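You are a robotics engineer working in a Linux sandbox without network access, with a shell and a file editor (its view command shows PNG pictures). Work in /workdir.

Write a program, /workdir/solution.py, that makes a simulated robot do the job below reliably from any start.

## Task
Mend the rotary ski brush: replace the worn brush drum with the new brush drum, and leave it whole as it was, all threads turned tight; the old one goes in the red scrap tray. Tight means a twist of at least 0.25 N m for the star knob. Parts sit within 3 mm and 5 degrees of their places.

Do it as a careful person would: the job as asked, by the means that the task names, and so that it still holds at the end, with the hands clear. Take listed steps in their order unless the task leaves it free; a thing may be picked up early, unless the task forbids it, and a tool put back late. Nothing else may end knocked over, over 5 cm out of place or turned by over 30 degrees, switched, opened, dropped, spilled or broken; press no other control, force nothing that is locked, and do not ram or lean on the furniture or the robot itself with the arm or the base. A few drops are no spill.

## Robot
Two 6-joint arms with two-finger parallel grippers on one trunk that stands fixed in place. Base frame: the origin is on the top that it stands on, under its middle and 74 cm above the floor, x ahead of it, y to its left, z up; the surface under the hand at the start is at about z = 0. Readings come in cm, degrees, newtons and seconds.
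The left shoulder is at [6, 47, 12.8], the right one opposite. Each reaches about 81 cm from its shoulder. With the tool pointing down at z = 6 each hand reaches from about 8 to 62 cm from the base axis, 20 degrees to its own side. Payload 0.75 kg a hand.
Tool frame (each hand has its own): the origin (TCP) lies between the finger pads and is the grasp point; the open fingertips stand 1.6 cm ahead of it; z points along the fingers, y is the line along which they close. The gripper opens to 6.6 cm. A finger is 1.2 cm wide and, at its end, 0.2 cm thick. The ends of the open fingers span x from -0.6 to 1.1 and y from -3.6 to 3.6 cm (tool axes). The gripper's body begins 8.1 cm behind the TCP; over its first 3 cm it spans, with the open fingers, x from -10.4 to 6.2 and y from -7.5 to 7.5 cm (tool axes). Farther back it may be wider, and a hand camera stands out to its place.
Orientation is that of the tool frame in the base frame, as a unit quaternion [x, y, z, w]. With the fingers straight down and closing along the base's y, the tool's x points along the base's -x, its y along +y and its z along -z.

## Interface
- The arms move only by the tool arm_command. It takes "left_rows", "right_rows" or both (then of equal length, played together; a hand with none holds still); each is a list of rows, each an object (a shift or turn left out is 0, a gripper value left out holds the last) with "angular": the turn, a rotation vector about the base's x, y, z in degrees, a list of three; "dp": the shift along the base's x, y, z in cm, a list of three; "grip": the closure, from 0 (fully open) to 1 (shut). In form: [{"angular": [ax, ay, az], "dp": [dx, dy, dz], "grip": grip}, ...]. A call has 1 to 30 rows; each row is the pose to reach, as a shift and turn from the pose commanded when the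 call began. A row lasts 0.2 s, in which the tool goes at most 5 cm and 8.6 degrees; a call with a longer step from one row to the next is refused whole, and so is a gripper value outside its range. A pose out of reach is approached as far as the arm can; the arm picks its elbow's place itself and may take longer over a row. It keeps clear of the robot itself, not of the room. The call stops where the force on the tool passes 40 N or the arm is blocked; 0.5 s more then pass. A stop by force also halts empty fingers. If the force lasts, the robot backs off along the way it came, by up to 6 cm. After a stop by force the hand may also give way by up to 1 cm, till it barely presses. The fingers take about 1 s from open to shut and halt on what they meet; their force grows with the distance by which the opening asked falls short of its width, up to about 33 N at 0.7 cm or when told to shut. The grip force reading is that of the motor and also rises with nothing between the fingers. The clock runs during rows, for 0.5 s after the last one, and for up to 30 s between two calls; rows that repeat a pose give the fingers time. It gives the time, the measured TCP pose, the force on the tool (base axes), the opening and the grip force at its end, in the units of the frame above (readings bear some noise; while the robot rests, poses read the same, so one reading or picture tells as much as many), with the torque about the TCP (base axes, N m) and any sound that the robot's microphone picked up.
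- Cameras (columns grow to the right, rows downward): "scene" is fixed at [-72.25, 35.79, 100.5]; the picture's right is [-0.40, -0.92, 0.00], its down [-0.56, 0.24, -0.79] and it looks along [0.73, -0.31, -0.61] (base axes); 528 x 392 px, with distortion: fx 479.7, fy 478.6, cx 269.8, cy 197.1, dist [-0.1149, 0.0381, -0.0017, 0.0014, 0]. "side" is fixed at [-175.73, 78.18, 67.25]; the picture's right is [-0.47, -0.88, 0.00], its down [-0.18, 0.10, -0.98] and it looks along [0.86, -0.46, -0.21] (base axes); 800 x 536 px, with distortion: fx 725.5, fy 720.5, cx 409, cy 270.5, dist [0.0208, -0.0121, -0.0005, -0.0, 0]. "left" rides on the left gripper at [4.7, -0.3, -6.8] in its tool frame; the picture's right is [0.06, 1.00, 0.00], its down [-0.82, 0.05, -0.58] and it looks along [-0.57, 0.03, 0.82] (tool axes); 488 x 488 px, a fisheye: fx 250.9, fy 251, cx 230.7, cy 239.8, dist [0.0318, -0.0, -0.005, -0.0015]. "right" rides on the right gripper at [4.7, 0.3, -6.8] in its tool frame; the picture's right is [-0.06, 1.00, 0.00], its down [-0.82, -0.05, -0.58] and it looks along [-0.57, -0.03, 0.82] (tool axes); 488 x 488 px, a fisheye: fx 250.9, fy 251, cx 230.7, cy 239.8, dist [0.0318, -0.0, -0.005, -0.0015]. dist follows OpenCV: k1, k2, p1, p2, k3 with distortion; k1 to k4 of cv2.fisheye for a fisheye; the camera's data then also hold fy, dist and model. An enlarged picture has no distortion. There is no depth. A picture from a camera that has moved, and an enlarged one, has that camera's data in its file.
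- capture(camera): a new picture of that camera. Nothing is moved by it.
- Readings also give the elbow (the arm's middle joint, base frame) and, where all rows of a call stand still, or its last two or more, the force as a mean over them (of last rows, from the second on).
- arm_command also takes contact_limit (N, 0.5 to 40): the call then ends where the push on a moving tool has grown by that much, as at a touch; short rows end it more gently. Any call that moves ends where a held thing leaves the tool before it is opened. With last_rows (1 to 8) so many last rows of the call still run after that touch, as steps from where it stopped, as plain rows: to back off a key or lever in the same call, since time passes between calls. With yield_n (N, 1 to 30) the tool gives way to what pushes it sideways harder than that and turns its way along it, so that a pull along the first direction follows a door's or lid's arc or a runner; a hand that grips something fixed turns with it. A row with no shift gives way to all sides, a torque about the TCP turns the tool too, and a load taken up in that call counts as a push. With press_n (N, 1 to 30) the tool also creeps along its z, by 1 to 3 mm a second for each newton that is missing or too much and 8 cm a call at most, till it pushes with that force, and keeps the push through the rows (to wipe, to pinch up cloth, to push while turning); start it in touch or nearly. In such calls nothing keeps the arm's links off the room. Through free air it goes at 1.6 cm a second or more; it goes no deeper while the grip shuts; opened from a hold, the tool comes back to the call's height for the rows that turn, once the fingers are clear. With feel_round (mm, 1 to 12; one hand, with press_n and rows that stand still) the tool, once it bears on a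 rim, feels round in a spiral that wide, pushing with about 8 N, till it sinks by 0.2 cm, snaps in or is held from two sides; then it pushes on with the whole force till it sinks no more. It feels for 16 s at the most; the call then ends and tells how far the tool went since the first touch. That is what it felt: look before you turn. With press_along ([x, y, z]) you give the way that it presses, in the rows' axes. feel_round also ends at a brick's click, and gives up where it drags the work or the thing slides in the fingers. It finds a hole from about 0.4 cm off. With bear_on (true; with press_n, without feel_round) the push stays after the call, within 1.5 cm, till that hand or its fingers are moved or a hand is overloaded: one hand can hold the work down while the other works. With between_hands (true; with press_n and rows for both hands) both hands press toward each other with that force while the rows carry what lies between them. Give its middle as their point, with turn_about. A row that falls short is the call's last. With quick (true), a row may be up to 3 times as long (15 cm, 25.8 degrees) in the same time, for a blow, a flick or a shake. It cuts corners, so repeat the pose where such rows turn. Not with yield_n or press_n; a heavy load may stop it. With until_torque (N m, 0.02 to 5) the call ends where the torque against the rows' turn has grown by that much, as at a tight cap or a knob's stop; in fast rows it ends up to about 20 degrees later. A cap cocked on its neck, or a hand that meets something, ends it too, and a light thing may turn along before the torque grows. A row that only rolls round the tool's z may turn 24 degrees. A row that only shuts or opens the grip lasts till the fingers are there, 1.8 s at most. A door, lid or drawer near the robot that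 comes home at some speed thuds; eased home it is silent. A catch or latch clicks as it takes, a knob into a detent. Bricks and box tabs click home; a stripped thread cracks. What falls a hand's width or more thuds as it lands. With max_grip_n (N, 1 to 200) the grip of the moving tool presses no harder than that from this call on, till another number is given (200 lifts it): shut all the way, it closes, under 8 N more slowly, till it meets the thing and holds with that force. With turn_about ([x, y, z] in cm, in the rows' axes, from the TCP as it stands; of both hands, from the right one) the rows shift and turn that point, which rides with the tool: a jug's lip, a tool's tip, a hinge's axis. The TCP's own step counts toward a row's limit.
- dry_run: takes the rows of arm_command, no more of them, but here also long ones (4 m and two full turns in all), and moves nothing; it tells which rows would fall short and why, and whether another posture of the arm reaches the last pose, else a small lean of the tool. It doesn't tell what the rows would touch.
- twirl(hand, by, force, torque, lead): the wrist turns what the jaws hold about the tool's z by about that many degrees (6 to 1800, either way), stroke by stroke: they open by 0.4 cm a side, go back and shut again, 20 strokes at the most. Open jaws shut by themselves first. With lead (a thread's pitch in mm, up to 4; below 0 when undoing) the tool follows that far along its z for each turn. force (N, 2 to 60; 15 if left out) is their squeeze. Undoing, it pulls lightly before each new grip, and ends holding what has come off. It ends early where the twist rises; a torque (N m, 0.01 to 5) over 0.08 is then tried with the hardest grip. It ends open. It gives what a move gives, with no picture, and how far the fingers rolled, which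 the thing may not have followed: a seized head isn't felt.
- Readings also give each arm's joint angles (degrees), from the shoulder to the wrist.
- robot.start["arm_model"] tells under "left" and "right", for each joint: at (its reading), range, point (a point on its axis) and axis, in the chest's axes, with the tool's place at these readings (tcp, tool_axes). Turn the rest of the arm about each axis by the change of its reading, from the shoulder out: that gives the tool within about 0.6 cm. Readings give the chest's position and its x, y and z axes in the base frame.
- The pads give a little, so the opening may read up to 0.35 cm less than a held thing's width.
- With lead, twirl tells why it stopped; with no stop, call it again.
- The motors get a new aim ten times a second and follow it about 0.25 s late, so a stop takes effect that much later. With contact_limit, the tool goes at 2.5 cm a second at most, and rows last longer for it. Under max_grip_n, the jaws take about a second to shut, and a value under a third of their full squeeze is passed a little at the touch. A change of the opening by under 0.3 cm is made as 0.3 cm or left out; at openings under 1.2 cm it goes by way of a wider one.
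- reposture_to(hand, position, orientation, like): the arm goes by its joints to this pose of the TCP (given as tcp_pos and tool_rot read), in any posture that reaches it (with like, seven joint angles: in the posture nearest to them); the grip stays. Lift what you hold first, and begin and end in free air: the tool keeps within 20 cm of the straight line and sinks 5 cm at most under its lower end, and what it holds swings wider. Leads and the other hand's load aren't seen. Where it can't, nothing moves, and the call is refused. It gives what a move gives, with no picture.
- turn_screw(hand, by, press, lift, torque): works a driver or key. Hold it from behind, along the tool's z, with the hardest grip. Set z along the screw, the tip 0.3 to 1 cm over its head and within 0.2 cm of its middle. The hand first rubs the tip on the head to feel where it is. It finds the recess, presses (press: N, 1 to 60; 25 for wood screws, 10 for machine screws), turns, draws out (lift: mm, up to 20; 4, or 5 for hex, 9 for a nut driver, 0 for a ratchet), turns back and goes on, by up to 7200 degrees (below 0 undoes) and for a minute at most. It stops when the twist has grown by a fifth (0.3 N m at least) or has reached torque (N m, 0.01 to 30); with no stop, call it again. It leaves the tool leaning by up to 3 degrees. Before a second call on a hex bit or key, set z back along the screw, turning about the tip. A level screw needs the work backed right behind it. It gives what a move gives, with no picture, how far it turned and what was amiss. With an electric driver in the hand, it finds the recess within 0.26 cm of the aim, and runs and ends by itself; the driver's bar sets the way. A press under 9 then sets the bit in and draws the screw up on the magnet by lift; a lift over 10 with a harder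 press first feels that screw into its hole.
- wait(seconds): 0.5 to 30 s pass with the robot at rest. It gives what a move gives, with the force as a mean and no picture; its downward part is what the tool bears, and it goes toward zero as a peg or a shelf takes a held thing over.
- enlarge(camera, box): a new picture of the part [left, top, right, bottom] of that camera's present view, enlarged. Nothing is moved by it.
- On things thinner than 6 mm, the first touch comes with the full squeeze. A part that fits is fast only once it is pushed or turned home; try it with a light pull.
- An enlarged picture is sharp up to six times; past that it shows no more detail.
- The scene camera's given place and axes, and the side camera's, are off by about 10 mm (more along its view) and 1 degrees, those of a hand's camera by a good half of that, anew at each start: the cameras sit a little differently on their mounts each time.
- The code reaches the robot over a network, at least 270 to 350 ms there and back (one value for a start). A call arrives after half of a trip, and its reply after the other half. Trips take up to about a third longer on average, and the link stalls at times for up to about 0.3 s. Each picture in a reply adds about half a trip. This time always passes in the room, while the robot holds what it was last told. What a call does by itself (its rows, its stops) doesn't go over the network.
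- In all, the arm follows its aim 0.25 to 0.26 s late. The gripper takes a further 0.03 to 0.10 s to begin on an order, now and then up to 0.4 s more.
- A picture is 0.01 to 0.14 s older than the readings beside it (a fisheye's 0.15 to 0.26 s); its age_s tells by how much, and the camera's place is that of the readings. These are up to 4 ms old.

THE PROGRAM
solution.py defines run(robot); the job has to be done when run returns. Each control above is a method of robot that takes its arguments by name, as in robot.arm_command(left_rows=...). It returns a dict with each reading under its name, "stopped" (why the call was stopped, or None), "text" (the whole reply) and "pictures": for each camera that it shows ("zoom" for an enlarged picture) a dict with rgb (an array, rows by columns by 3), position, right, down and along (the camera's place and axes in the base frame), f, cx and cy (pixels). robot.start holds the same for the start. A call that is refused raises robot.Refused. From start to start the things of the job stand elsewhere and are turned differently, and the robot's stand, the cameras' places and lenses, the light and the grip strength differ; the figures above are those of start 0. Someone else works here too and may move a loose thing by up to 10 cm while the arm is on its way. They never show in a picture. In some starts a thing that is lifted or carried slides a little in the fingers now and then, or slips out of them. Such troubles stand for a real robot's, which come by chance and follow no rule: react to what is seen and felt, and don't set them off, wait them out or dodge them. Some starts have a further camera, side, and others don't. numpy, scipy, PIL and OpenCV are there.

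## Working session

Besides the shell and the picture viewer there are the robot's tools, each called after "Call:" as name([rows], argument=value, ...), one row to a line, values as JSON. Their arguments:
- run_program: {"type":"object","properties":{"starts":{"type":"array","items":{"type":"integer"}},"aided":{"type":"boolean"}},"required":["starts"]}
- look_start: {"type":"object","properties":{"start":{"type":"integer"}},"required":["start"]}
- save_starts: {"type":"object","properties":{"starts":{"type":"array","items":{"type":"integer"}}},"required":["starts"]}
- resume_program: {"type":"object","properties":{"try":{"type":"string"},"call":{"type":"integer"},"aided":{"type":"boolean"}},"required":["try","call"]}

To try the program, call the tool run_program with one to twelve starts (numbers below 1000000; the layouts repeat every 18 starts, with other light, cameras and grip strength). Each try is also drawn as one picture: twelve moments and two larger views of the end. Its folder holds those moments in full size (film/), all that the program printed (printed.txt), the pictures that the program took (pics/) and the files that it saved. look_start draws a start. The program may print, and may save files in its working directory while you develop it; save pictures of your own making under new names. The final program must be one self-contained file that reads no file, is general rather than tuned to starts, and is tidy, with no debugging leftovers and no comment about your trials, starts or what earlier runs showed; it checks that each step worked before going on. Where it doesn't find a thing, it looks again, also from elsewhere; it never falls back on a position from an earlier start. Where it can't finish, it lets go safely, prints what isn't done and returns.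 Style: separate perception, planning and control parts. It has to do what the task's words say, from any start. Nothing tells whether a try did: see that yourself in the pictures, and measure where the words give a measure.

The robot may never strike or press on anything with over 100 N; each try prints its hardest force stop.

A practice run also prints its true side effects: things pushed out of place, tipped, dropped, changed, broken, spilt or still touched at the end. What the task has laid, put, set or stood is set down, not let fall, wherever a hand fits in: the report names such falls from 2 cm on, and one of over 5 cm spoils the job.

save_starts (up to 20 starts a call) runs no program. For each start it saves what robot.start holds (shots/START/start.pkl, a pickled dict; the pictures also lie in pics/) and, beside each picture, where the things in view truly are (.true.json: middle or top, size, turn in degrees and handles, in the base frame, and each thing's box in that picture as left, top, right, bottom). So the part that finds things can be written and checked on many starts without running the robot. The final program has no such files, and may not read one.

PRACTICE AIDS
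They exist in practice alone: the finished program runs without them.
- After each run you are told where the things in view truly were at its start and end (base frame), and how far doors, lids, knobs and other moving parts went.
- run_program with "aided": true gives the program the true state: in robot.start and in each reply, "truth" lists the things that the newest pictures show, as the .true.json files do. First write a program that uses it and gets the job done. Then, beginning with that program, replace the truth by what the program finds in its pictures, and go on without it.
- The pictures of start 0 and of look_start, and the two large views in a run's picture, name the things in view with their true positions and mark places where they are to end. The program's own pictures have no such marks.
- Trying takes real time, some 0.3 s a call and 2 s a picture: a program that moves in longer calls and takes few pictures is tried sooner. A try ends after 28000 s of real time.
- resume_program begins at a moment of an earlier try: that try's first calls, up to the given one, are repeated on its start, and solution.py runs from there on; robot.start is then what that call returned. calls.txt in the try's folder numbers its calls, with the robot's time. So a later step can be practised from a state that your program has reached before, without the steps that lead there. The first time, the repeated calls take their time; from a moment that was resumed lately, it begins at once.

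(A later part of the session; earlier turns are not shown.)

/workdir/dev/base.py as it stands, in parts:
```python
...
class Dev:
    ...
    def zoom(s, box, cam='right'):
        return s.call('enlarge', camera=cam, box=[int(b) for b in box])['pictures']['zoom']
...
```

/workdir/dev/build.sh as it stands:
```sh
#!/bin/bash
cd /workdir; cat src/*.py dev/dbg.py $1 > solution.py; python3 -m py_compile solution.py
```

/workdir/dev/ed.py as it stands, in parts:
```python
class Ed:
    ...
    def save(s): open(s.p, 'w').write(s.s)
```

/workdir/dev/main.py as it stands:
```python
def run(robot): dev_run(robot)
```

Call:
run_program(starts=[31404,42421,53438,64455,75472,86489,97506,108517,119534,130551,141568,152585])

```text
start 31404: the program ran to its end; ended at 1034 s after 549 calls; force stops 0; side effects: none; picture: runs/057_start31404/film.png
truly, at the start (base frame, cm): new brush drum middle [28.7, -13.3, 3.5], turned 94.0 degrees; clamp disc middle [10.6, -16.3, 10.4], turned -45.0 degrees; dust guard middle [11.5, -15.4, 7.8], turned -45.0 degrees; star knob middle [10.6, -16.3, 13.5], turned -45.0 degrees; worn brush drum middle [10.6, -16.3, 6.3], turned -45.0 degrees; scrap top [33.2, -28.0, 0.4], turned -155.0 degrees; red scrap tray middle [33.2, -28.0, 1.5], turned -155.0 degrees; brush stand middle [10.6, -16.3, 6.6], turned -45.0 degrees; leaflet middle [48.9, 0.4, 13.3], turned -47.0 degrees
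truly, at the end (base frame, cm): new brush drum middle [10.6, -16.3, 6.3], turned 135.0 degrees; clamp disc middle [10.6, -16.2, 10.4], turned -45.0 degrees; dust guard middle [11.5, -15.4, 7.8], turned -45.0 degrees; star knob middle [10.6, -16.3, 13.5], turned -68.0 degrees; worn brush drum middle [33.3, -27.8, 3.9], turned -75.0 degrees; scrap top [33.2, -28.0, 0.4], turned -155.0 degrees; red scrap tray middle [33.2, -28.0, 1.5], turned -155.0 degrees
Trouble: the dust guard is askew
The star knob is tight: it took a twist of 0.52 N m.
The brush is mended.

start 42421: the program ran to its end; ended at 1012 s after 525 calls; force stops 0; side effects: none; picture: runs/057_start42421/film.png
truly, at the start (base frame, cm): new brush drum middle [48.0, -27.9, 3.5], turned 111.0 degrees; clamp disc middle [10.6, -16.3, 10.4], turned -45.0 degrees; dust guard middle [11.5, -15.4, 7.8], turned -45.0 degrees; star knob middle [10.6, -16.3, 13.5], turned -45.0 degrees; worn brush drum middle [10.6, -16.3, 6.3], turned -45.0 degrees; scrap top [23.4, -30.3, 0.4], turned -27.0 degrees; red scrap tray middle [23.4, -30.3, 1.5], turned -27.0 degrees; brush stand middle [10.6, -16.3, 6.6], turned -45.0 degrees
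truly, at the end (base frame, cm): new brush drum middle [10.6, -16.2, 6.3], turned -165.0 degrees; clamp disc middle [10.6, -16.3, 10.4], turned -47.0 degrees; dust guard middle [11.5, -15.4, 7.8], turned -45.0 degrees; star knob middle [10.6, -16.3, 13.5], turned -12.0 degrees; worn brush drum middle [23.8, -30.4, 3.9], turned -135.0 degrees; scrap top [23.4, -30.2, 0.4], turned -27.0 degrees; red scrap tray middle [23.4, -30.2, 1.5], turned -27.0 degrees
Trouble: the knob's thread did not catch
The star knob is tight: it took a twist of 0.46 N m.
The brush is mended.

start 53438: the program ran to its end; ended at 988 s after 490 calls; force stops 0; side effects: none; picture: runs/057_start53438/film.png
truly, at the start (base frame, cm): new brush drum middle [21.9, -6.1, 3.5], turned 61.0 degrees; clamp disc middle [10.6, -16.3, 10.4], turned -45.0 degrees; dust guard middle [11.5, -15.4, 7.8], turned -45.0 degrees; star knob middle [10.6, -16.3, 13.5], turned -45.0 degrees; worn brush drum middle [10.6, -16.3, 6.3], turned -45.0 degrees; scrap top [25.4, -32.7, 0.4], turned 122.0 degrees; red scrap tray middle [25.4, -32.7, 1.5], turned 122.0 degrees; brush stand middle [10.6, -16.3, 6.6], turned -45.0 degrees; leaflet middle [57.7, -8.8, 13.3], turned -47.0 degrees
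truly, at the end (base frame, cm): new brush drum middle [10.6, -16.3, 6.3], turned 134.0 degrees; clamp disc middle [10.6, -16.3, 10.4], turned -46.0 degrees; dust guard middle [11.4, -15.5, 7.8], turned -45.0 degrees; star knob middle [10.6, -16.3, 13.5], turned -13.0 degrees; worn brush drum middle [25.6, -32.9, 3.9], turned -85.0 degrees; scrap top [25.4, -32.7, 0.4], turned 122.0 degrees; red scrap tray middle [25.4, -32.7, 1.5], turned 122.0 degrees; leaflet middle [57.7, -8.8, 13.3], turned -47.0 degrees
The star knob is tight: it took a twist of 0.58 N m.
The brush is mended.

start 64455: the program ran to its end; ended at 938 s after 482 calls; force stops 0; side effects: none; picture: runs/057_start64455/film.png
truly, at the start (base frame, cm): new brush drum middle [33.0, -26.3, 3.5], turned -31.0 degrees; clamp disc middle [7.1, -12.7, 10.4], turned -45.0 degrees; dust guard middle [7.9, -11.9, 7.8], turned -45.0 degrees; star knob middle [7.1, -12.7, 13.5], turned -45.0 degrees; worn brush drum middle [7.1, -12.7, 6.3], turned -45.0 degrees; scrap top [20.5, -33.1, 0.4], turned -32.0 degrees; red scrap tray middle [20.5, -33.1, 1.5], turned -32.0 degrees; brush stand middle [7.1, -12.7, 6.6], turned -45.0 degrees; leaflet middle [39.1, 2.8, 13.3], turned -34.0 degrees
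truly, at the end (base frame, cm): new brush drum middle [7.1, -12.7, 6.3], turned 15.0 degrees; clamp disc middle [7.1, -12.7, 10.4], turned -55.0 degrees; dust guard middle [7.9, -11.8, 7.8], turned -45.0 degrees; star knob middle [7.1, -12.7, 13.5], turned -15.0 degrees; worn brush drum middle [20.6, -33.2, 3.9], turned -75.0 degrees; scrap top [20.5, -33.1, 0.4], turned -32.0 degrees; red scrap tray middle [20.5, -33.1, 1.5], turned -32.0 degrees
The star knob is tight: it took a twist of 0.43 N m.
The brush is mended.

start 75472: the program ran to its end; ended at 1029 s after 508 calls; force stops 0; side effects: none; picture: runs/057_start75472/film.png
truly, at the start (base frame, cm): new brush drum middle [6.1, -32.8, 3.5], turned -57.0 degrees; clamp disc middle [7.1, -12.7, 10.4], turned -45.0 degrees; dust guard middle [7.9, -11.9, 7.8], turned -45.0 degrees; star knob middle [7.1, -12.7, 13.5], turned -45.0 degrees; worn brush drum middle [7.1, -12.7, 6.3], turned -45.0 degrees; scrap top [26.9, -20.1, 0.4], turned -141.0 degrees; red scrap tray middle [26.9, -20.1, 1.5], turned -141.0 degrees
truly, at the end (base frame, cm): new brush drum middle [7.0, -12.7, 6.3], turned -105.0 degrees; clamp disc middle [7.1, -12.7, 10.4], turned -85.0 degrees; dust guard middle [8.0, -11.9, 7.8], turned -45.0 degrees; star knob middle [7.1, -12.7, 13.5], turned -16.0 degrees; worn brush drum middle [26.8, -19.7, 3.9], turned -55.0 degrees; scrap top [26.9, -20.0, 0.4], turned -141.0 degrees; red scrap tray middle [26.9, -20.0, 1.5], turned -141.0 degrees
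Trouble: the clamp disc slipped out of the fingers
The star knob is tight: it took a twist of 0.45 N m.
The brush is mended.

start 86489: the program ran to its end; ended at 957 s after 480 calls; force stops 0; side effects: none; picture: runs/057_start86489/film.png
truly, at the start (base frame, cm): new brush drum middle [27.2, -15.3, 3.5], turned 5.0 degrees; clamp disc middle [10.6, -16.3, 10.4], turned -45.0 degrees; dust guard middle [11.5, -15.4, 7.8], turned -45.0 degrees; star knob middle [10.6, -16.3, 13.5], turned -45.0 degrees; worn brush drum middle [10.6, -16.3, 6.3], turned -45.0 degrees; scrap top [27.0, -37.8, 0.4], turned 24.0 degrees; red scrap tray middle [27.0, -37.8, 1.5], turned 24.0 degrees; brush stand middle [10.6, -16.3, 6.6], turned -45.0 degrees; leaflet middle [34.1, 1.6, 13.3], turned -41.0 degrees
truly, at the end (base frame, cm): new brush drum middle [10.4, -16.3, 6.3], turned 76.0 degrees; clamp disc middle [10.4, -16.4, 10.4], turned -45.0 degrees; dust guard middle [11.2, -15.4, 7.8], turned -43.0 degrees; star knob middle [10.4, -16.3, 13.5], turned -25.0 degrees; worn brush drum middle [27.3, -37.5, 3.9], turned -85.0 degrees; scrap top [27.0, -37.8, 0.4], turned 24.0 degrees; red scrap tray middle [27.0, -37.8, 1.5], turned 24.0 degrees
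The star knob is tight: it took a twist of 0.47 N m.
The brush is mended.

start 97506: the program ran to its end; ended at 935 s after 475 calls; force stops 0; side effects: none; picture: runs/057_start97506/film.png
truly, at the start (base frame, cm): new brush drum middle [12.2, 0.0, 3.5], turned -148.0 degrees; clamp disc middle [3.5, -16.3, 10.4], turned -45.0 degrees; dust guard middle [4.4, -15.4, 7.8], turned -45.0 degrees; star knob middle [3.5, -16.3, 13.5], turned -45.0 degrees; worn brush drum middle [3.5, -16.3, 6.3], turned -45.0 degrees; scrap top [31.1, -26.8, 0.4], turned 177.0 degrees; red scrap tray middle [31.1, -26.8, 1.5], turned 177.0 degrees; leaflet middle [45.2, -7.3, 13.3], turned -51.0 degrees; brush stand middle [3.5, -16.3, 6.6], turned -45.0 degrees
truly, at the end (base frame, cm): new brush drum middle [3.6, -16.2, 6.3], turned -106.0 degrees; clamp disc middle [3.6, -16.2, 10.4], turned -45.0 degrees; dust guard middle [4.4, -15.3, 7.8], turned -46.0 degrees; star knob middle [3.6, -16.2, 13.5], turned -15.0 degrees; worn brush drum middle [31.1, -26.8, 3.9], turned -85.0 degrees; scrap top [31.1, -26.8, 0.4], turned 177.0 degrees; red scrap tray middle [31.1, -26.8, 1.5], turned 177.0 degrees; leaflet middle [45.2, -7.3, 13.3], turned -51.0 degrees
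The star knob is tight: it took a twist of 0.44 N m.
The brush is mended.

start 108517: the program ran to its end; ended at 930 s after 478 calls; force stops 0; side effects: none; picture: runs/057_start108517/film.png
truly, at the start (base frame, cm): new brush drum middle [48.0, -27.9, 3.5], turned 111.0 degrees; clamp disc middle [10.6, -16.3, 10.4], turned -45.0 degrees; dust guard middle [11.5, -15.4, 7.8], turned -45.0 degrees; star knob middle [10.6, -16.3, 13.5], turned -45.0 degrees; worn brush drum middle [10.6, -16.3, 6.3], turned -45.0 degrees; scrap top [23.4, -30.3, 0.4], turned -27.0 degrees; red scrap tray middle [23.4, -30.3, 1.5], turned -27.0 degrees; brush stand middle [10.6, -16.3, 6.6], turned -45.0 degrees
truly, at the end (base frame, cm): new brush drum middle [10.6, -16.2, 6.3], turned -165.0 degrees; clamp disc middle [10.6, -16.2, 10.4], turned -49.0 degrees; dust guard middle [11.5, -15.4, 7.8], turned -45.0 degrees; star knob middle [10.6, -16.3, 13.5], turned -12.0 degrees; worn brush drum middle [23.8, -30.6, 3.9], turned -133.0 degrees; scrap top [23.4, -30.2, 0.4], turned -27.0 degrees; red scrap tray middle [23.4, -30.2, 1.5], turned -27.0 degrees
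The star knob is tight: it took a twist of 0.43 N m.
The brush is mended.

start 119534: the program ran to its end; ended at 969 s after 484 calls; force stops 0; side effects: none; picture: runs/057_start119534/film.png
truly, at the start (base frame, cm): new brush drum middle [21.9, -6.1, 3.5], turned 61.0 degrees; clamp disc middle [10.6, -16.3, 10.4], turned -45.0 degrees; dust guard middle [11.5, -15.4, 7.8], turned -45.0 degrees; star knob middle [10.6, -16.3, 13.5], turned -45.0 degrees; worn brush drum middle [10.6, -16.3, 6.3], turned -45.0 degrees; scrap top [25.4, -32.7, 0.4], turned 122.0 degrees; red scrap tray middle [25.4, -32.7, 1.5], turned 122.0 degrees; leaflet middle [57.7, -8.8, 13.3], turned -47.0 degrees
truly, at the end (base frame, cm): new brush drum middle [10.6, -16.3, 6.3], turned 76.0 degrees; clamp disc middle [10.6, -16.2, 10.4], turned -45.0 degrees; dust guard middle [11.4, -15.4, 7.8], turned -44.0 degrees; star knob middle [10.6, -16.3, 13.5], turned -12.0 degrees; worn brush drum middle [25.4, -32.6, 3.9], turned -85.0 degrees; scrap top [25.4, -32.7, 0.4], turned 122.0 degrees; red scrap tray middle [25.4, -32.7, 1.5], turned 122.0 degrees; leaflet middle [57.7, -8.8, 13.3], turned -47.0 degrees
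The star knob is tight: it took a twist of 0.53 N m.
The brush is mended.

start 130551: the program ran to its end; ended at 957 s after 482 calls; force stops 0; side effects: none; picture: runs/057_start130551/film.png
truly, at the start (base frame, cm): new brush drum middle [33.0, -26.3, 3.5], turned -31.0 degrees; clamp disc middle [7.1, -12.7, 10.4], turned -45.0 degrees; dust guard middle [7.9, -11.9, 7.8], turned -45.0 degrees; star knob middle [7.1, -12.7, 13.5], turned -45.0 degrees; worn brush drum middle [7.1, -12.7, 6.3], turned -45.0 degrees; scrap top [20.5, -33.1, 0.4], turned -32.0 degrees; red scrap tray middle [20.5, -33.1, 1.5], turned -32.0 degrees
truly, at the end (base frame, cm): new brush drum middle [7.1, -12.7, 6.3], turned 15.0 degrees; clamp disc middle [7.1, -12.6, 10.4], turned -54.0 degrees; dust guard middle [7.9, -11.8, 7.8], turned -45.0 degrees; star knob middle [7.1, -12.7, 13.5], turned -15.0 degrees; worn brush drum middle [20.8, -33.2, 3.9], turned -85.0 degrees; scrap top [20.5, -33.1, 0.4], turned -32.0 degrees; red scrap tray middle [20.5, -33.1, 1.5], turned -32.0 degrees
The star knob is tight: it took a twist of 0.46 N m.
The brush is mended.

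start 141568: the program ran to its end; ended at 1004 s after 479 calls; force stops 0; side effects: none; picture: runs/057_start141568/film.png
truly, at the start (base frame, cm): new brush drum middle [6.1, -32.8, 3.5], turned -57.0 degrees; clamp disc middle [7.1, -12.7, 10.4], turned -45.0 degrees; dust guard middle [7.9, -11.9, 7.8], turned -45.0 degrees; star knob middle [7.1, -12.7, 13.5], turned -45.0 degrees; worn brush drum middle [7.1, -12.7, 6.3], turned -45.0 degrees; scrap top [26.9, -20.0, 0.4], turned -141.0 degrees; red scrap tray middle [26.9, -20.0, 1.5], turned -141.0 degrees
truly, at the end (base frame, cm): new brush drum middle [7.0, -12.7, 6.3], turned -104.0 degrees; clamp disc middle [7.0, -12.7, 10.4], turned -44.0 degrees; dust guard middle [7.9, -11.9, 7.8], turned -44.0 degrees; star knob middle [7.0, -12.7, 13.5], turned -17.0 degrees; worn brush drum middle [26.7, -19.7, 3.9], turned -64.0 degrees; scrap top [26.9, -20.0, 0.4], turned -141.0 degrees; red scrap tray middle [26.9, -20.0, 1.5], turned -141.0 degrees
The star knob is tight: it took a twist of 0.48 N m.
The brush is mended.

start 152585: the program ran to its end; ended at 920 s after 477 calls; force stops 0; side effects: none; picture: runs/057_start152585/film.png
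truly, at the start (base frame, cm): new brush drum middle [27.2, -15.3, 3.5], turned 5.0 degrees; clamp disc middle [10.6, -16.3, 10.4], turned -45.0 degrees; dust guard middle [11.5, -15.4, 7.8], turned -45.0 degrees; star knob middle [10.6, -16.3, 13.5], turned -45.0 degrees; worn brush drum middle [10.6, -16.3, 6.3], turned -45.0 degrees; scrap top [27.0, -37.8, 0.4], turned 24.0 degrees; red scrap tray middle [27.0, -37.8, 1.5], turned 24.0 degrees; brush stand middle [10.6, -16.3, 6.6], turned -45.0 degrees; leaflet middle [34.1, 1.6, 13.3], turned -41.0 degrees
truly, at the end (base frame, cm): new brush drum middle [10.6, -16.2, 6.3], turned 75.0 degrees; clamp disc middle [10.6, -16.2, 10.4], turned -35.0 degrees; dust guard middle [11.4, -15.4, 7.8], turned -44.0 degrees; star knob middle [10.6, -16.3, 13.5], turned -25.0 degrees; worn brush drum middle [27.2, -37.7, 3.9], turned -75.0 degrees; scrap top [27.0, -37.8, 0.4], turned 24.0 degrees; red scrap tray middle [27.0, -37.8, 1.5], turned 24.0 degrees
The star knob is tight: it took a twist of 0.44 N m.
The brush is mended.
```

```bash
cd /workdir && cat src/30_shapes.py | sed -n 1,260p
```

```text
# =============================================================================
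# Perception: the shapes of the fingers and of the parts
# =============================================================================

FULL_OPENING = 6.6
FINGER_EDGES = (                                     # in tool axes, y counted from the fingertip
    ((0.739, 0.007, 1.6), (-0.255, -0.013, 1.6), 6),
    ((-0.255, -0.013, 1.6), (-2.076, 0.509, -3.42), 16),
    ((0.742, 0.173, 1.6), (1.604, 2.069, -2.62), 14),
    ((0.739, 0.007, 1.6), (1.861, 0.604, -4.02), 10),
    ((0.037, 0.201, -0.32), (-1.224, 0.553, -3.92), 6),
    ((0.142, 0.209, -0.32), (1.081, 0.616, -4.62), 6),
)
FINGER_CORNERS = ((0.74, 0, 1.6), (-0.26, 0, 1.6), (-3, 0.7, -6), (-3, 4, -6), (1.9, 2.1, -2.6), (2.6, 3.5, -5.5))


def finger_outline(opening):
    edges = [polyline([a, b], count) for a, b, count in FINGER_EDGES]
    finger = sum(edges[1:], edges[0]).at(pose([0, opening / 2, 0]))
    return finger + finger.at(np.diag([1, -1, 1, 1]))


def star_outline(height):
    lobe = ((0, 2.065), (9.2, 1.94), (18.25, 1.655), (30, 1.48), (41.75, 1.655), (50.8, 1.94))
    corners = [radius * heading(60 * k + angle) + height * UP for k in range(6) for angle, radius in lobe]
    return polyline(corners, 2, closed=True)


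def guard_outline(height):
    return (circle(3.9, height, 50, ORANGE, (-5, 185))
            + polyline([(-3.86, -0.675, height), (-2.2, -0.995, height)], 6, ORANGE)
            + polyline([(2.2, -0.995, height), (3.86, -0.675, height)], 6, ORANGE))


def hexagon(radius, height, contrast):
    return polyline([radius * heading(60 * k) + height * UP for k in range(6)], 4, contrast, closed=True)


def drum_outline(core, bristles):
    return circle(1.87, 7, 40, core) + circle(2.69, 6.6, 40, bristles) + hexagon(0.62, 7, DARK)


def flanks(first, last, half_width, height, count, contrast):
    """The two sides of a round body that lies along x."""
    side = polyline([(first, -half_width, height), (last, -half_width, height)], count, contrast)
    return side + side.at(upright((first + last, 0, 0), 180))


def arch(x, radius, bulge, contrast, density=1):
    """Its end: a half circle that bulges up (1) or down (-1)."""
    spokes = [heading(angle) * radius for angle in np.linspace(-75, 75, 1 + int(5 * radius))]
    return polyline([(x, np.sign(x) * aside, bulge * up) for up, aside, _ in spokes], density, contrast)


@dataclass(frozen=True, eq=False)
class Thing:
    """What is known of a thing beforehand. Its origin is the middle of its foot."""
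    name: str
    outline: Outline        # its edges as seen from above
    face: float             # the height of most of those
    period: float           # the turn after which it looks the same; 0 for a round thing
    size: tuple             # half length, half width, rounding, height

    @property
    def radius(self):
        return np.hypot(*self.size[:2]) + self.size[2]

    @property
    def fallen(self):
        return self is not forms_of(self)[0]


@dataclass(frozen=True, eq=False)
class Part(Thing):
    """A thing that sits on the stand's shaft. Once fallen, its origin is under its middle and x is toward its top."""
    seat: float             # the height of its foot there
    width: float            # what the jaws read when they hold it
    grasp: float            # how far over its foot the TCP then is
    pinch: tuple            # for a hold by the fingertips: how far from its foot, how deep, the least and most lean
    setback: float = 0      # how far back from its axis the TCP is in the usual grasp
    bore: float = 0         # how far over its foot its bore begins
    key: float = 0          # the turn from one way that it fits to the next; 0 if any will do
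    flats: float = 0        # the turn from one way to grip it to the next; 0 if any will do
    lie: np.ndarray = field(default_factory=pose)       # where its foot and axis are, if it has fallen

    @property
    def hull(self):
        """The middle of its foot and of its top, and points round its foot and round its face."""
        whole = forms_of(self)[0]
        rim = np.array([whole.radius * heading(azimuth) for azimuth in range(0, 360, 30)])
        return apply(self.lie, np.r_[[0 * UP, whole.size[3] * UP], rim, rim + whole.face * UP])


ARM_FOOT = np.array([6.0, -47.0, 0.0])
ROBOT_BLOCKS = [(upright((0, 0, 0)), (0, 0, 5.5, 60)),              # the trunk
                (upright(ARM_FOOT), (0, 0, 10, 3)), (upright(ARM_FOOT), (0, 0, 6, 20))]
SHAFT_TIP = 13.2
SHAFT_SIZE = (0, 0, 0.8, SHAFT_TIP)
THREAD = 0.72                   # how far the knob is from its seat when it leaves the thread
TRAY_FLOOR = 0.4
TRAY_WALLS = [(upright(reach * heading(turn), turn), (0.2, 13 - reach, 0, 3))
              for turn, reach in ((0, 6.8), (90, 5.8), (180, 6.8), (270, 5.8))]
PLATE_TOP = 1.8
PLATE = rectangle(14, 11, 1.26, 20, TEAL)

STAND = Thing("stand", PLATE, 1.26, 180, (7, 5.5, 0, PLATE_TOP))
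WHOLE_BRUSH = Thing("brush", PLATE + guard_outline(11.28), 1.26, 360, STAND.size)
TRAY = Thing("scrap tray", rectangle(14, 12, 3, 16, RED), 3, 180, (7, 6, 0, 3))
KNOB = Part("star knob", star_outline(2.22) + circle(0.49, 2.3, 16), 2.22, 60, (0, 0, 2.1, 2.3),
            seat=12.4, width=3.55, grasp=1.7, pinch=(1.55, 0.65, -170, 180), flats=60)
GUARD = Part("dust guard", guard_outline(8.08) + circle(0.445, 9.2, 16), 8.08, 360, (0, 0, 3.9, 9.2),
             seat=3.2, width=2.18, grasp=9.6, pinch=(8.6, 0.5, -80, 70), setback=0.85, bore=7.8, key=360)
DISC = Part("clamp disc", circle(2.17, 1.17, 60) + circle(0.51, 1.2, 20), 1.2, 0, (0, 0, 2.2, 1.2),
            seat=9.8, width=4.28, grasp=1.55, pinch=(0.75, 0.3, -70, 70), setback=0.6)
WORN_DRUM = Part("worn drum", drum_outline(ANY, ANY), 7, 60, (0, 0, 2.7, 7),
                 seat=2.8, width=5.2, grasp=5.5, pinch=(4.6, 1.4, -130, 130))
NEW_DRUM = replace(WORN_DRUM, name="new drum", outline=drum_outline(BLUE, LIGHT), key=60)
PARTS = (KNOB, GUARD, DISC, WORN_DRUM, NEW_DRUM)


def along_x(part, roll):
    """The pose of a part whose middle is the origin and whose axis is x."""
    return pose((-part.size[3] / 2, 0, 0), rotation([0, 90, 0]) @ rotation(roll * UP))


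def fallen(part, outline, tilt, height, roll=0, period=360):
    """A part tilted this far with its middle at this height. The outline is given with its axis along x."""
    axis = pose(height * UP, rotation([0, tilt - 90, 0]))
    outline, lie = outline.at(axis), axis @ along_x(part, roll)
    length, _, top = replace(part, lie=lie).hull.max(0)
    return replace(part, outline=outline, face=outline.points[:, 2].mean(), period=period,
                   size=(length, part.radius, 0, min(top, 2 * height + 2.5)), lie=lie)


def fallen_guards():
    """On its back, and on its face."""
    both = (flanks(-4.6, 3.48, 3.87, 0.5, 14, ORANGE)
            + flanks(3.8, 4.6, 1.19, 0, 3, ORANGE) + arch(4.6, 1.19, 1, ORANGE))
    trough = (arch(-4.6, 3.65, -1, ORANGE) + polyline([(3.48, -3.84, 0.68), (3.48, -1.5, 1.13)], 6, ORANGE)
              + polyline([(3.48, 1.5, 1.13), (3.48, 3.84, 0.68)], 6, ORANGE))
    dome = arch(-4.6, 3.9, 1, ORANGE) + arch(3.48, 3.9, 1, ORANGE)
    return [fallen(GUARD, both + trough, 90, 3.9, roll=-90), fallen(GUARD, both + dome, 84, 1.17, roll=90)]


def fallen_drums(drum, contrast):
    """On its side, and propped up on something."""
    outline = flanks(-3, 3, 2.68, 0.2, 20, contrast)
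    for side in (1, -1):
        outline += arch(3.1 * side, 2.68, 1, contrast) + arch(1.2 * side, 2.68, 1, ANY)        # an end, a groove
    return [fallen(drum, outline, 90, 2.7, period=180), fallen(drum, outline, 65, 3.8)]


def fallen_knobs():
    """On two lobes, on two lobes and its brass stem, and upside down."""
    turned = along_x(KNOB, 90)
    stars = (star_outline(2.22) + star_outline(0.98)).at(turned)
    side = (stars[stars.points[:, 2] > 0][::3] + flanks(-0.1, 1.0, 2.05, 0, 6, ANY)
            + flanks(-1.1, -0.5, 1.1, 0.1, 4, ANY) + arch(-1.15, 1.1, 1, ANY, density=4))
    underside = (circle(1.1, 0, 30, ORANGE) + star_outline(0.98)).at(turned @ np.diag([1, -1, 1, 1]))
    return [fallen(KNOB, side, 90, 1.8, roll=90), fallen(KNOB, KNOB.outline.at(turned), 50, 1.55, roll=90),
            fallen(KNOB, underside, 180, 1.15, roll=90, period=60)]


def forms_of(thing):
    """All the ways in which a thing may be found: upright first, then on its side."""
    return [form for form in FORMS if form.name == thing.name] or [thing]


FORMS = list(PARTS)
FORMS += [*fallen_guards(), *fallen_drums(WORN_DRUM, ANY), *fallen_drums(NEW_DRUM, LIGHT), *fallen_knobs(),
          fallen(DISC, DISC.outline.at(along_x(DISC, 0)), 27, 1.5)]
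LOOKALIKES = ((NEW_DRUM, WORN_DRUM), (forms_of(KNOB)[-1], KNOB))        # only the first of each pair has a hue
```

```bash
cd /workdir && python3 -c "
from PIL import Image
import glob
fs=sorted(glob.glob('runs/057_start75472/pics/*zoom.png'))
print(len(fs))
n=len(fs); c=11
W=Image.new('RGB',(c*160,((n+c-1)//c)*160))
for i,f in enumerate(fs):
    W.paste(Image.open(f).convert('RGB').resize((160,160)),((i%c)*160,(i//c)*160))
W.save('dev/m75472.png')
"
```

```text
72
```

View /workdir/dev/m75472.png

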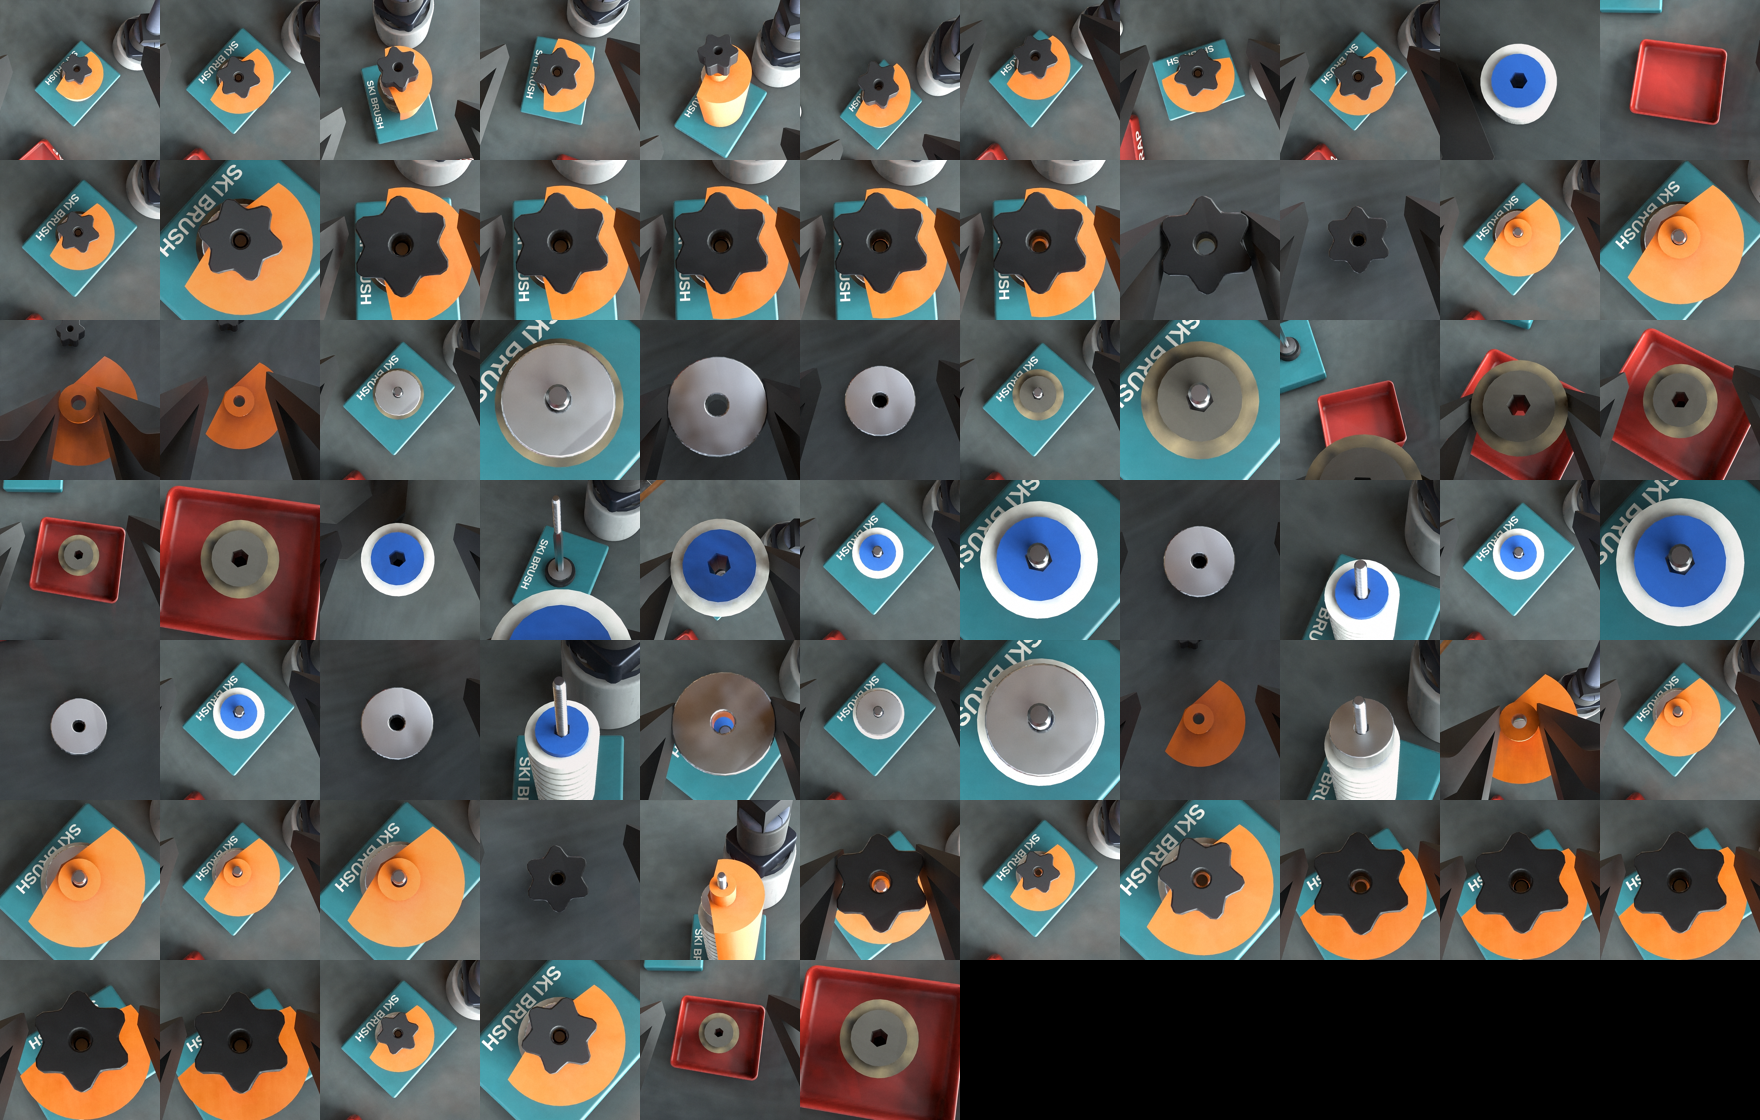

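Call:
run_program(starts=[200017,263018,326019,389020,452021,515022,578023,641024,704025,767026,830027,893028])

```text
start 200017: the program ran to its end; ended at 982 s after 470 calls; force stops 0; side effects: none; picture: runs/058_start200017/film.png
truly, at the start (base frame, cm): new brush drum middle [32.2, -25.2, 3.5], turned 38.0 degrees; clamp disc middle [7.1, -12.7, 10.4], turned -45.0 degrees; dust guard middle [7.9, -11.9, 7.8], turned -45.0 degrees; star knob middle [7.1, -12.7, 13.5], turned -45.0 degrees; worn brush drum middle [7.1, -12.7, 6.3], turned -45.0 degrees; scrap top [19.6, -33.8, 0.4], turned -115.0 degrees; red scrap tray middle [19.6, -33.8, 1.5], turned -115.0 degrees
truly, at the end (base frame, cm): new brush drum middle [7.0, -12.7, 6.3], turned 135.0 degrees; clamp disc middle [7.0, -12.6, 10.4], turned -49.0 degrees; dust guard middle [7.9, -11.8, 7.8], turned -44.0 degrees; star knob middle [7.1, -12.7, 13.5], turned -16.0 degrees; worn brush drum middle [19.8, -33.9, 3.9], turned -77.0 degrees; scrap top [19.6, -33.8, 0.4], turned -115.0 degrees; red scrap tray middle [19.6, -33.8, 1.5], turned -115.0 degrees
The star knob is tight: it took a twist of 0.46 N m.
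The brush is mended.

start 263018: the program ran to its end; ended at 974 s after 487 calls; force stops 0; side effects: none; picture: runs/058_start263018/film.png
truly, at the start (base frame, cm): new brush drum middle [49.7, -30.4, 3.5], turned 180.0 degrees; clamp disc middle [10.6, -16.3, 10.4], turned -45.0 degrees; dust guard middle [11.5, -15.4, 7.8], turned -45.0 degrees; star knob middle [10.6, -16.3, 13.5], turned -45.0 degrees; worn brush drum middle [10.6, -16.3, 6.3], turned -45.0 degrees; scrap top [34.3, -25.2, 0.4], turned 67.0 degrees; red scrap tray middle [34.3, -25.2, 1.5], turned 67.0 degrees; brush stand middle [10.6, -16.3, 6.6], turned -45.0 degrees
truly, at the end (base frame, cm): new brush drum middle [10.6, -16.2, 6.3], turned -105.0 degrees; clamp disc middle [10.6, -16.2, 10.4], turned -10.0 degrees; dust guard middle [11.4, -15.4, 7.8], turned -45.0 degrees; star knob middle [10.6, -16.3, 13.5], turned -65.0 degrees; worn brush drum middle [34.7, -25.2, 3.9], turned -104.0 degrees; scrap top [34.3, -25.1, 0.4], turned 67.0 degrees; red scrap tray middle [34.3, -25.1, 1.5], turned 67.0 degrees; leaflet middle [56.9, -8.5, 13.3], turned -54.0 degrees
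The star knob is tight: it took a twist of 0.45 N m.
The brush is mended.

start 326019: the program ran to its end; ended at 1011 s after 497 calls; force stops 0; side effects: none; picture: runs/058_start326019/film.png
truly, at the start (base frame, cm): new brush drum middle [16.2, -36.3, 3.5], turned 112.0 degrees; clamp disc middle [3.5, -16.3, 10.4], turned -45.0 degrees; dust guard middle [4.4, -15.4, 7.8], turned -45.0 degrees; star knob middle [3.5, -16.3, 13.5], turned -45.0 degrees; worn brush drum middle [3.5, -16.3, 6.3], turned -45.0 degrees; scrap top [24.4, -24.6, 0.4], turned 66.0 degrees; red scrap tray middle [24.4, -24.6, 1.5], turned 66.0 degrees; leaflet middle [41.3, -4.0, 13.3], turned -38.0 degrees
truly, at the end (base frame, cm): new brush drum middle [3.6, -16.3, 6.3], turned 75.0 degrees; clamp disc middle [3.6, -16.2, 10.4], turned -69.0 degrees; dust guard middle [4.5, -15.4, 7.8], turned -45.0 degrees; star knob middle [3.6, -16.3, 13.5], turned -19.0 degrees; worn brush drum middle [24.6, -24.7, 3.9], turned -65.0 degrees; scrap top [24.4, -24.6, 0.4], turned 66.0 degrees; red scrap tray middle [24.4, -24.6, 1.5], turned 66.0 degrees; leaflet middle [41.3, -4.0, 13.3], turned -38.0 degrees
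The star knob is tight: it took a twist of 0.52 N m.
The brush is mended.

start 389020: the program ran to its end; ended at 954 s after 476 calls; force stops 0; side effects: none; picture: runs/058_start389020/film.png
truly, at the start (base frame, cm): new brush drum middle [17.5, -20.1, 3.5], turned 9.0 degrees; clamp disc middle [3.5, -16.3, 10.4], turned -45.0 degrees; dust guard middle [4.4, -15.4, 7.8], turned -45.0 degrees; star knob middle [3.5, -16.3, 13.5], turned -45.0 degrees; worn brush drum middle [3.5, -16.3, 6.3], turned -45.0 degrees; scrap top [52.3, -27.9, 0.4], turned 60.0 degrees; red scrap tray middle [52.3, -27.9, 1.5], turned 60.0 degrees; leaflet middle [32.8, 7.0, 13.3], turned -36.0 degrees
truly, at the end (base frame, cm): new brush drum middle [3.8, -16.3, 6.3], turned 13.0 degrees; clamp disc middle [3.8, -16.3, 10.4], turned -47.0 degrees; dust guard middle [4.7, -15.5, 7.8], turned -46.0 degrees; star knob middle [3.8, -16.3, 13.5], turned -22.0 degrees; worn brush drum middle [52.4, -27.9, 3.9], turned -65.0 degrees; scrap top [52.3, -27.9, 0.4], turned 60.0 degrees; red scrap tray middle [52.3, -27.9, 1.5], turned 60.0 degrees; leaflet middle [32.8, 7.0, 13.3], turned -36.0 degrees
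The star knob is tight: it took a twist of 0.52 N m.
The brush is mended.

start 452021: the program ran to its end; ended at 1261 s after 671 calls; force stops 0; side effects: none; picture: runs/058_start452021/film.png
truly, at the start (base frame, cm): new brush drum middle [25.4, -36.1, 3.5], turned 178.0 degrees; clamp disc middle [10.6, -16.3, 10.4], turned -45.0 degrees; dust guard middle [11.5, -15.4, 7.8], turned -45.0 degrees; star knob middle [10.6, -16.3, 13.5], turned -45.0 degrees; worn brush drum middle [10.6, -16.3, 6.3], turned -45.0 degrees; scrap top [32.5, -18.4, 0.4], turned 20.0 degrees; red scrap tray middle [32.5, -18.4, 1.5], turned 20.0 degrees; leaflet middle [55.0, -3.4, 13.3], turned -40.0 degrees
truly, at the end (base frame, cm): new brush drum middle [10.6, -16.2, 6.3], turned -105.0 degrees; clamp disc middle [10.6, -16.2, 10.4], turned -44.0 degrees; dust guard middle [11.4, -15.3, 7.8], turned -45.0 degrees; star knob middle [10.6, -16.3, 13.5], turned -65.0 degrees; worn brush drum middle [32.5, -18.2, 3.9], turned -75.0 degrees; scrap top [32.5, -18.4, 0.4], turned 20.0 degrees; red scrap tray middle [32.5, -18.4, 1.5], turned 20.0 degrees
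Trouble: the dust guard is askew
Trouble: the dust guard is askew
Trouble: the dust guard is askew
The star knob is tight: it took a twist of 0.47 N m.
The brush is mended.

start 515022: the program ran to its end; ended at 1008 s after 474 calls; force stops 0; side effects: none; picture: runs/058_start515022/film.png
truly, at the start (base frame, cm): new brush drum middle [55.6, -25.6, 3.5], turned 0.0 degrees; clamp disc middle [10.6, -16.3, 10.4], turned -45.0 degrees; dust guard middle [11.5, -15.4, 7.8], turned -45.0 degrees; star knob middle [10.6, -16.3, 13.5], turned -45.0 degrees; worn brush drum middle [10.6, -16.3, 6.3], turned -45.0 degrees; scrap top [39.5, -21.8, 0.4], turned -160.0 degrees; red scrap tray middle [39.5, -21.8, 1.5], turned -160.0 degrees; brush stand middle [10.6, -16.3, 6.6], turned -45.0 degrees
truly, at the end (base frame, cm): new brush drum middle [10.6, -16.2, 6.3], turned 75.0 degrees; clamp disc middle [10.5, -16.3, 10.4], turned -46.0 degrees; dust guard middle [11.4, -15.4, 7.8], turned -45.0 degrees; star knob middle [10.6, -16.3, 13.5], turned -14.0 degrees; worn brush drum middle [39.7, -21.6, 3.9], turned -85.0 degrees; scrap top [39.5, -21.8, 0.4], turned -160.0 degrees; red scrap tray middle [39.5, -21.8, 1.5], turned -160.0 degrees
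The star knob is tight: it took a twist of 0.52 N m.
The brush is mended.

start 578023: the program ran to its end; ended at 939 s after 478 calls; force stops 0; side effects: none; picture: runs/058_start578023/film.png
truly, at the start (base frame, cm): new brush drum middle [15.4, -35.8, 3.5], turned 41.0 degrees; clamp disc middle [10.6, -16.3, 10.4], turned -45.0 degrees; dust guard middle [11.5, -15.4, 7.8], turned -45.0 degrees; star knob middle [10.6, -16.3, 13.5], turned -45.0 degrees; worn brush drum middle [10.6, -16.3, 6.3], turned -45.0 degrees; scrap top [33.3, -10.6, 0.4], turned -18.0 degrees; brush stand middle [10.6, -16.3, 6.6], turned -45.0 degrees; red scrap tray middle [33.3, -10.6, 1.5], turned -18.0 degrees
truly, at the end (base frame, cm): new brush drum middle [10.6, -16.2, 6.3], turned 14.0 degrees; clamp disc middle [10.5, -16.2, 10.4], turned -47.0 degrees; dust guard middle [11.4, -15.4, 7.8], turned -44.0 degrees; star knob middle [10.6, -16.3, 13.5], turned -66.0 degrees; worn brush drum middle [33.2, -10.3, 3.9], turned -125.0 degrees; scrap top [33.3, -10.6, 0.4], turned -18.0 degrees; red scrap tray middle [33.3, -10.6, 1.5], turned -18.0 degrees
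The star knob is tight: it took a twist of 0.45 N m.
The brush is mended.

start 641024: the program ran to its end; ended at 991 s after 487 calls; force stops 0; side effects: none; picture: runs/058_start641024/film.png
truly, at the start (base frame, cm): new brush drum middle [15.8, -29.5, 3.5], turned -105.0 degrees; clamp disc middle [10.6, -16.3, 10.4], turned -45.0 degrees; dust guard middle [11.5, -15.4, 7.8], turned -45.0 degrees; star knob middle [10.6, -16.3, 13.5], turned -45.0 degrees; worn brush drum middle [10.6, -16.3, 6.3], turned -45.0 degrees; scrap top [37.4, -26.5, 0.4], turned -165.0 degrees; red scrap tray middle [37.4, -26.5, 1.5], turned -165.0 degrees; brush stand middle [10.6, -16.3, 6.6], turned -45.0 degrees; leaflet middle [52.2, -4.5, 13.3], turned -40.0 degrees
truly, at the end (base frame, cm): new brush drum middle [10.6, -16.3, 6.3], turned -105.0 degrees; clamp disc middle [10.7, -16.2, 10.4], turned -48.0 degrees; dust guard middle [11.5, -15.4, 7.8], turned -45.0 degrees; star knob middle [10.6, -16.3, 13.5], turned -67.0 degrees; worn brush drum middle [37.3, -26.3, 3.9], turned -96.0 degrees; scrap top [37.4, -26.5, 0.4], turned -165.0 degrees; red scrap tray middle [37.4, -26.5, 1.5], turned -165.0 degrees; leaflet middle [52.2, -4.5, 13.3], turned -40.0 degrees
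The star knob is tight: it took a twist of 0.43 N m.
The brush is mended.

start 704025: the program ran to its end; ended at 985 s after 499 calls; force stops 0; side effects: none; picture: runs/058_start704025/film.png
truly, at the start (base frame, cm): new brush drum middle [46.7, -31.5, 3.5], turned 107.0 degrees; clamp disc middle [10.6, -16.3, 10.4], turned -45.0 degrees; dust guard middle [11.5, -15.4, 7.8], turned -45.0 degrees; star knob middle [10.6, -16.3, 13.5], turned -45.0 degrees; worn brush drum middle [10.6, -16.3, 6.3], turned -45.0 degrees; scrap top [33.0, -19.4, 0.4], turned 17.0 degrees; red scrap tray middle [33.0, -19.4, 1.5], turned 17.0 degrees
truly, at the end (base frame, cm): new brush drum middle [10.6, -16.2, 6.3], turned 135.0 degrees; clamp disc middle [10.6, -16.2, 10.4], turned -37.0 degrees; dust guard middle [11.5, -15.4, 7.8], turned -45.0 degrees; star knob middle [10.6, -16.3, 13.5], turned -66.0 degrees; worn brush drum middle [33.1, -19.3, 3.9], turned -116.0 degrees; scrap top [33.0, -19.4, 0.4], turned 17.0 degrees; red scrap tray middle [33.0, -19.4, 1.5], turned 17.0 degrees
The star knob is tight: it took a twist of 0.47 N m.
The brush is mended.

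start 767026: the program ran to its end; ended at 949 s after 476 calls; force stops 0; side effects: none; picture: runs/058_start767026/film.png
truly, at the start (base frame, cm): new brush drum middle [54.5, -29.6, 3.5], turned 87.0 degrees; clamp disc middle [10.6, -16.3, 10.4], turned -45.0 degrees; dust guard middle [11.5, -15.4, 7.8], turned -45.0 degrees; star knob middle [10.6, -16.3, 13.5], turned -45.0 degrees; worn brush drum middle [10.6, -16.3, 6.3], turned -45.0 degrees; scrap top [29.5, -37.0, 0.4], turned -179.0 degrees; red scrap tray middle [29.5, -37.0, 1.5], turned -179.0 degrees
truly, at the end (base frame, cm): new brush drum middle [10.6, -16.2, 6.3], turned -165.0 degrees; clamp disc middle [10.6, -16.2, 10.4], turned -46.0 degrees; dust guard middle [11.4, -15.4, 7.8], turned -45.0 degrees; star knob middle [10.6, -16.3, 13.5], turned -13.0 degrees; worn brush drum middle [29.4, -37.2, 3.9], turned -105.0 degrees; scrap top [29.5, -37.0, 0.4], turned -179.0 degrees; red scrap tray middle [29.5, -37.0, 1.5], turned -179.0 degrees; leaflet middle [58.3, -7.8, 13.3], turned -48.0 degrees
The star knob is tight: it took a twist of 0.46 N m.
The brush is mended.

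start 830027: the program ran to its end; ended at 941 s after 468 calls; force stops 0; side effects: none; picture: runs/058_start830027/film.png
truly, at the start (base frame, cm): new brush drum middle [40.0, -30.8, 3.5], turned 134.0 degrees; clamp disc middle [3.5, -16.3, 10.4], turned -45.0 degrees; dust guard middle [4.4, -15.4, 7.8], turned -45.0 degrees; star knob middle [3.5, -16.3, 13.5], turned -45.0 degrees; worn brush drum middle [3.5, -16.3, 6.3], turned -45.0 degrees; scrap top [21.9, -27.8, 0.4], turned 92.0 degrees; red scrap tray middle [21.9, -27.8, 1.5], turned 92.0 degrees
truly, at the end (base frame, cm): new brush drum middle [3.5, -16.2, 6.3], turned -165.0 degrees; clamp disc middle [3.4, -16.2, 10.4], turned -45.0 degrees; dust guard middle [4.4, -15.3, 7.8], turned -45.0 degrees; star knob middle [3.5, -16.3, 13.5], turned -15.0 degrees; worn brush drum middle [21.8, -27.4, 3.9], turned -75.0 degrees; scrap top [21.9, -27.8, 0.4], turned 92.0 degrees; red scrap tray middle [21.9, -27.8, 1.5], turned 92.0 degrees; leaflet middle [50.4, -10.2, 13.3], turned -43.0 degrees
The star knob is tight: it took a twist of 0.49 N m.
The brush is mended.

start 893028: the program ran to its end; ended at 1048 s after 543 calls; force stops 0; side effects: none; picture: runs/058_start893028/film.png
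truly, at the start (base frame, cm): new brush drum middle [28.7, -13.3, 3.5], turned 94.0 degrees; clamp disc middle [10.6, -16.3, 10.4], turned -45.0 degrees; dust guard middle [11.5, -15.4, 7.8], turned -45.0 degrees; star knob middle [10.6, -16.3, 13.5], turned -45.0 degrees; worn brush drum middle [10.6, -16.3, 6.3], turned -45.0 degrees; scrap top [33.2, -28.0, 0.4], turned -155.0 degrees; red scrap tray middle [33.2, -28.0, 1.5], turned -155.0 degrees; brush stand middle [10.6, -16.3, 6.6], turned -45.0 degrees
truly, at the end (base frame, cm): new brush drum middle [10.6, -16.2, 6.3], turned 135.0 degrees; clamp disc middle [10.6, -16.2, 10.4], turned -83.0 degrees; dust guard middle [11.5, -15.4, 7.8], turned -46.0 degrees; star knob middle [10.6, -16.3, 13.5], turned -64.0 degrees; worn brush drum middle [33.3, -28.1, 3.9], turned -75.0 degrees; scrap top [33.2, -28.0, 0.4], turned -155.0 degrees; red scrap tray middle [33.2, -28.0, 1.5], turned -155.0 degrees
Trouble: the clamp disc slipped out of the fingers
Trouble: the star knob sits badly in the fingers
The star knob is tight: it took a twist of 0.46 N m.
The brush is mended.
```

```bash
cd /workdir && dev/build.sh dev/main.py
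```

```text
(no output)
```

Call:
run_program(starts=[452021,31404], aided=true)

```text
start 452021: the program ran to its end; ended at 946 s after 479 calls; force stops 0; side effects: none; picture: runs/059_start452021/film.png
truly, at the start (base frame, cm): new brush drum middle [25.4, -36.1, 3.5], turned 178.0 degrees; clamp disc middle [10.6, -16.3, 10.4], turned -45.0 degrees; dust guard middle [11.5, -15.4, 7.8], turned -45.0 degrees; star knob middle [10.6, -16.3, 13.5], turned -45.0 degrees; worn brush drum middle [10.6, -16.3, 6.3], turned -45.0 degrees; scrap top [32.5, -18.4, 0.4], turned 20.0 degrees; red scrap tray middle [32.5, -18.4, 1.5], turned 20.0 degrees; leaflet middle [55.0, -3.4, 13.3], turned -40.0 degrees
truly, at the end (base frame, cm): new brush drum middle [10.6, -16.2, 6.3], turned -106.0 degrees; clamp disc middle [10.6, -16.2, 10.4], turned -46.0 degrees; dust guard middle [11.5, -15.3, 7.8], turned -44.0 degrees; star knob middle [10.6, -16.3, 13.5], turned -66.0 degrees; worn brush drum middle [32.7, -18.2, 3.9], turned -77.0 degrees; scrap top [32.5, -18.4, 0.4], turned 20.0 degrees; red scrap tray middle [32.5, -18.4, 1.5], turned 20.0 degrees
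The star knob is tight: it took a twist of 0.47 N m.
done 479 946.1

start 31404: the program ran to its end; ended at 932 s after 488 calls; force stops 0; side effects: none; picture: runs/059_start31404/film.png
truly, at the start (base frame, cm): new brush drum middle [28.7, -13.3, 3.5], turned 94.0 degrees; clamp disc middle [10.6, -16.3, 10.4], turned -45.0 degrees; dust guard middle [11.5, -15.4, 7.8], turned -45.0 degrees; star knob middle [10.6, -16.3, 13.5], turned -45.0 degrees; worn brush drum middle [10.6, -16.3, 6.3], turned -45.0 degrees; scrap top [33.2, -28.0, 0.4], turned -155.0 degrees; red scrap tray middle [33.2, -28.0, 1.5], turned -155.0 degrees; brush stand middle [10.6, -16.3, 6.6], turned -45.0 degrees; leaflet middle [48.9, 0.4, 13.3], turned -47.0 degrees
truly, at the end (base frame, cm): new brush drum middle [10.5, -16.3, 6.3], turned 135.0 degrees; clamp disc middle [10.5, -16.2, 10.4], turned -46.0 degrees; dust guard middle [11.4, -15.4, 7.8], turned -45.0 degrees; star knob middle [10.5, -16.3, 13.5], turned -64.0 degrees; worn brush drum middle [33.3, -27.9, 3.9], turned -75.0 degrees; scrap top [33.2, -28.0, 0.4], turned -155.0 degrees; red scrap tray middle [33.2, -28.0, 1.5], turned -155.0 degrees
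The star knob is tight: it took a twist of 0.47 N m.
done 488 932.3
```

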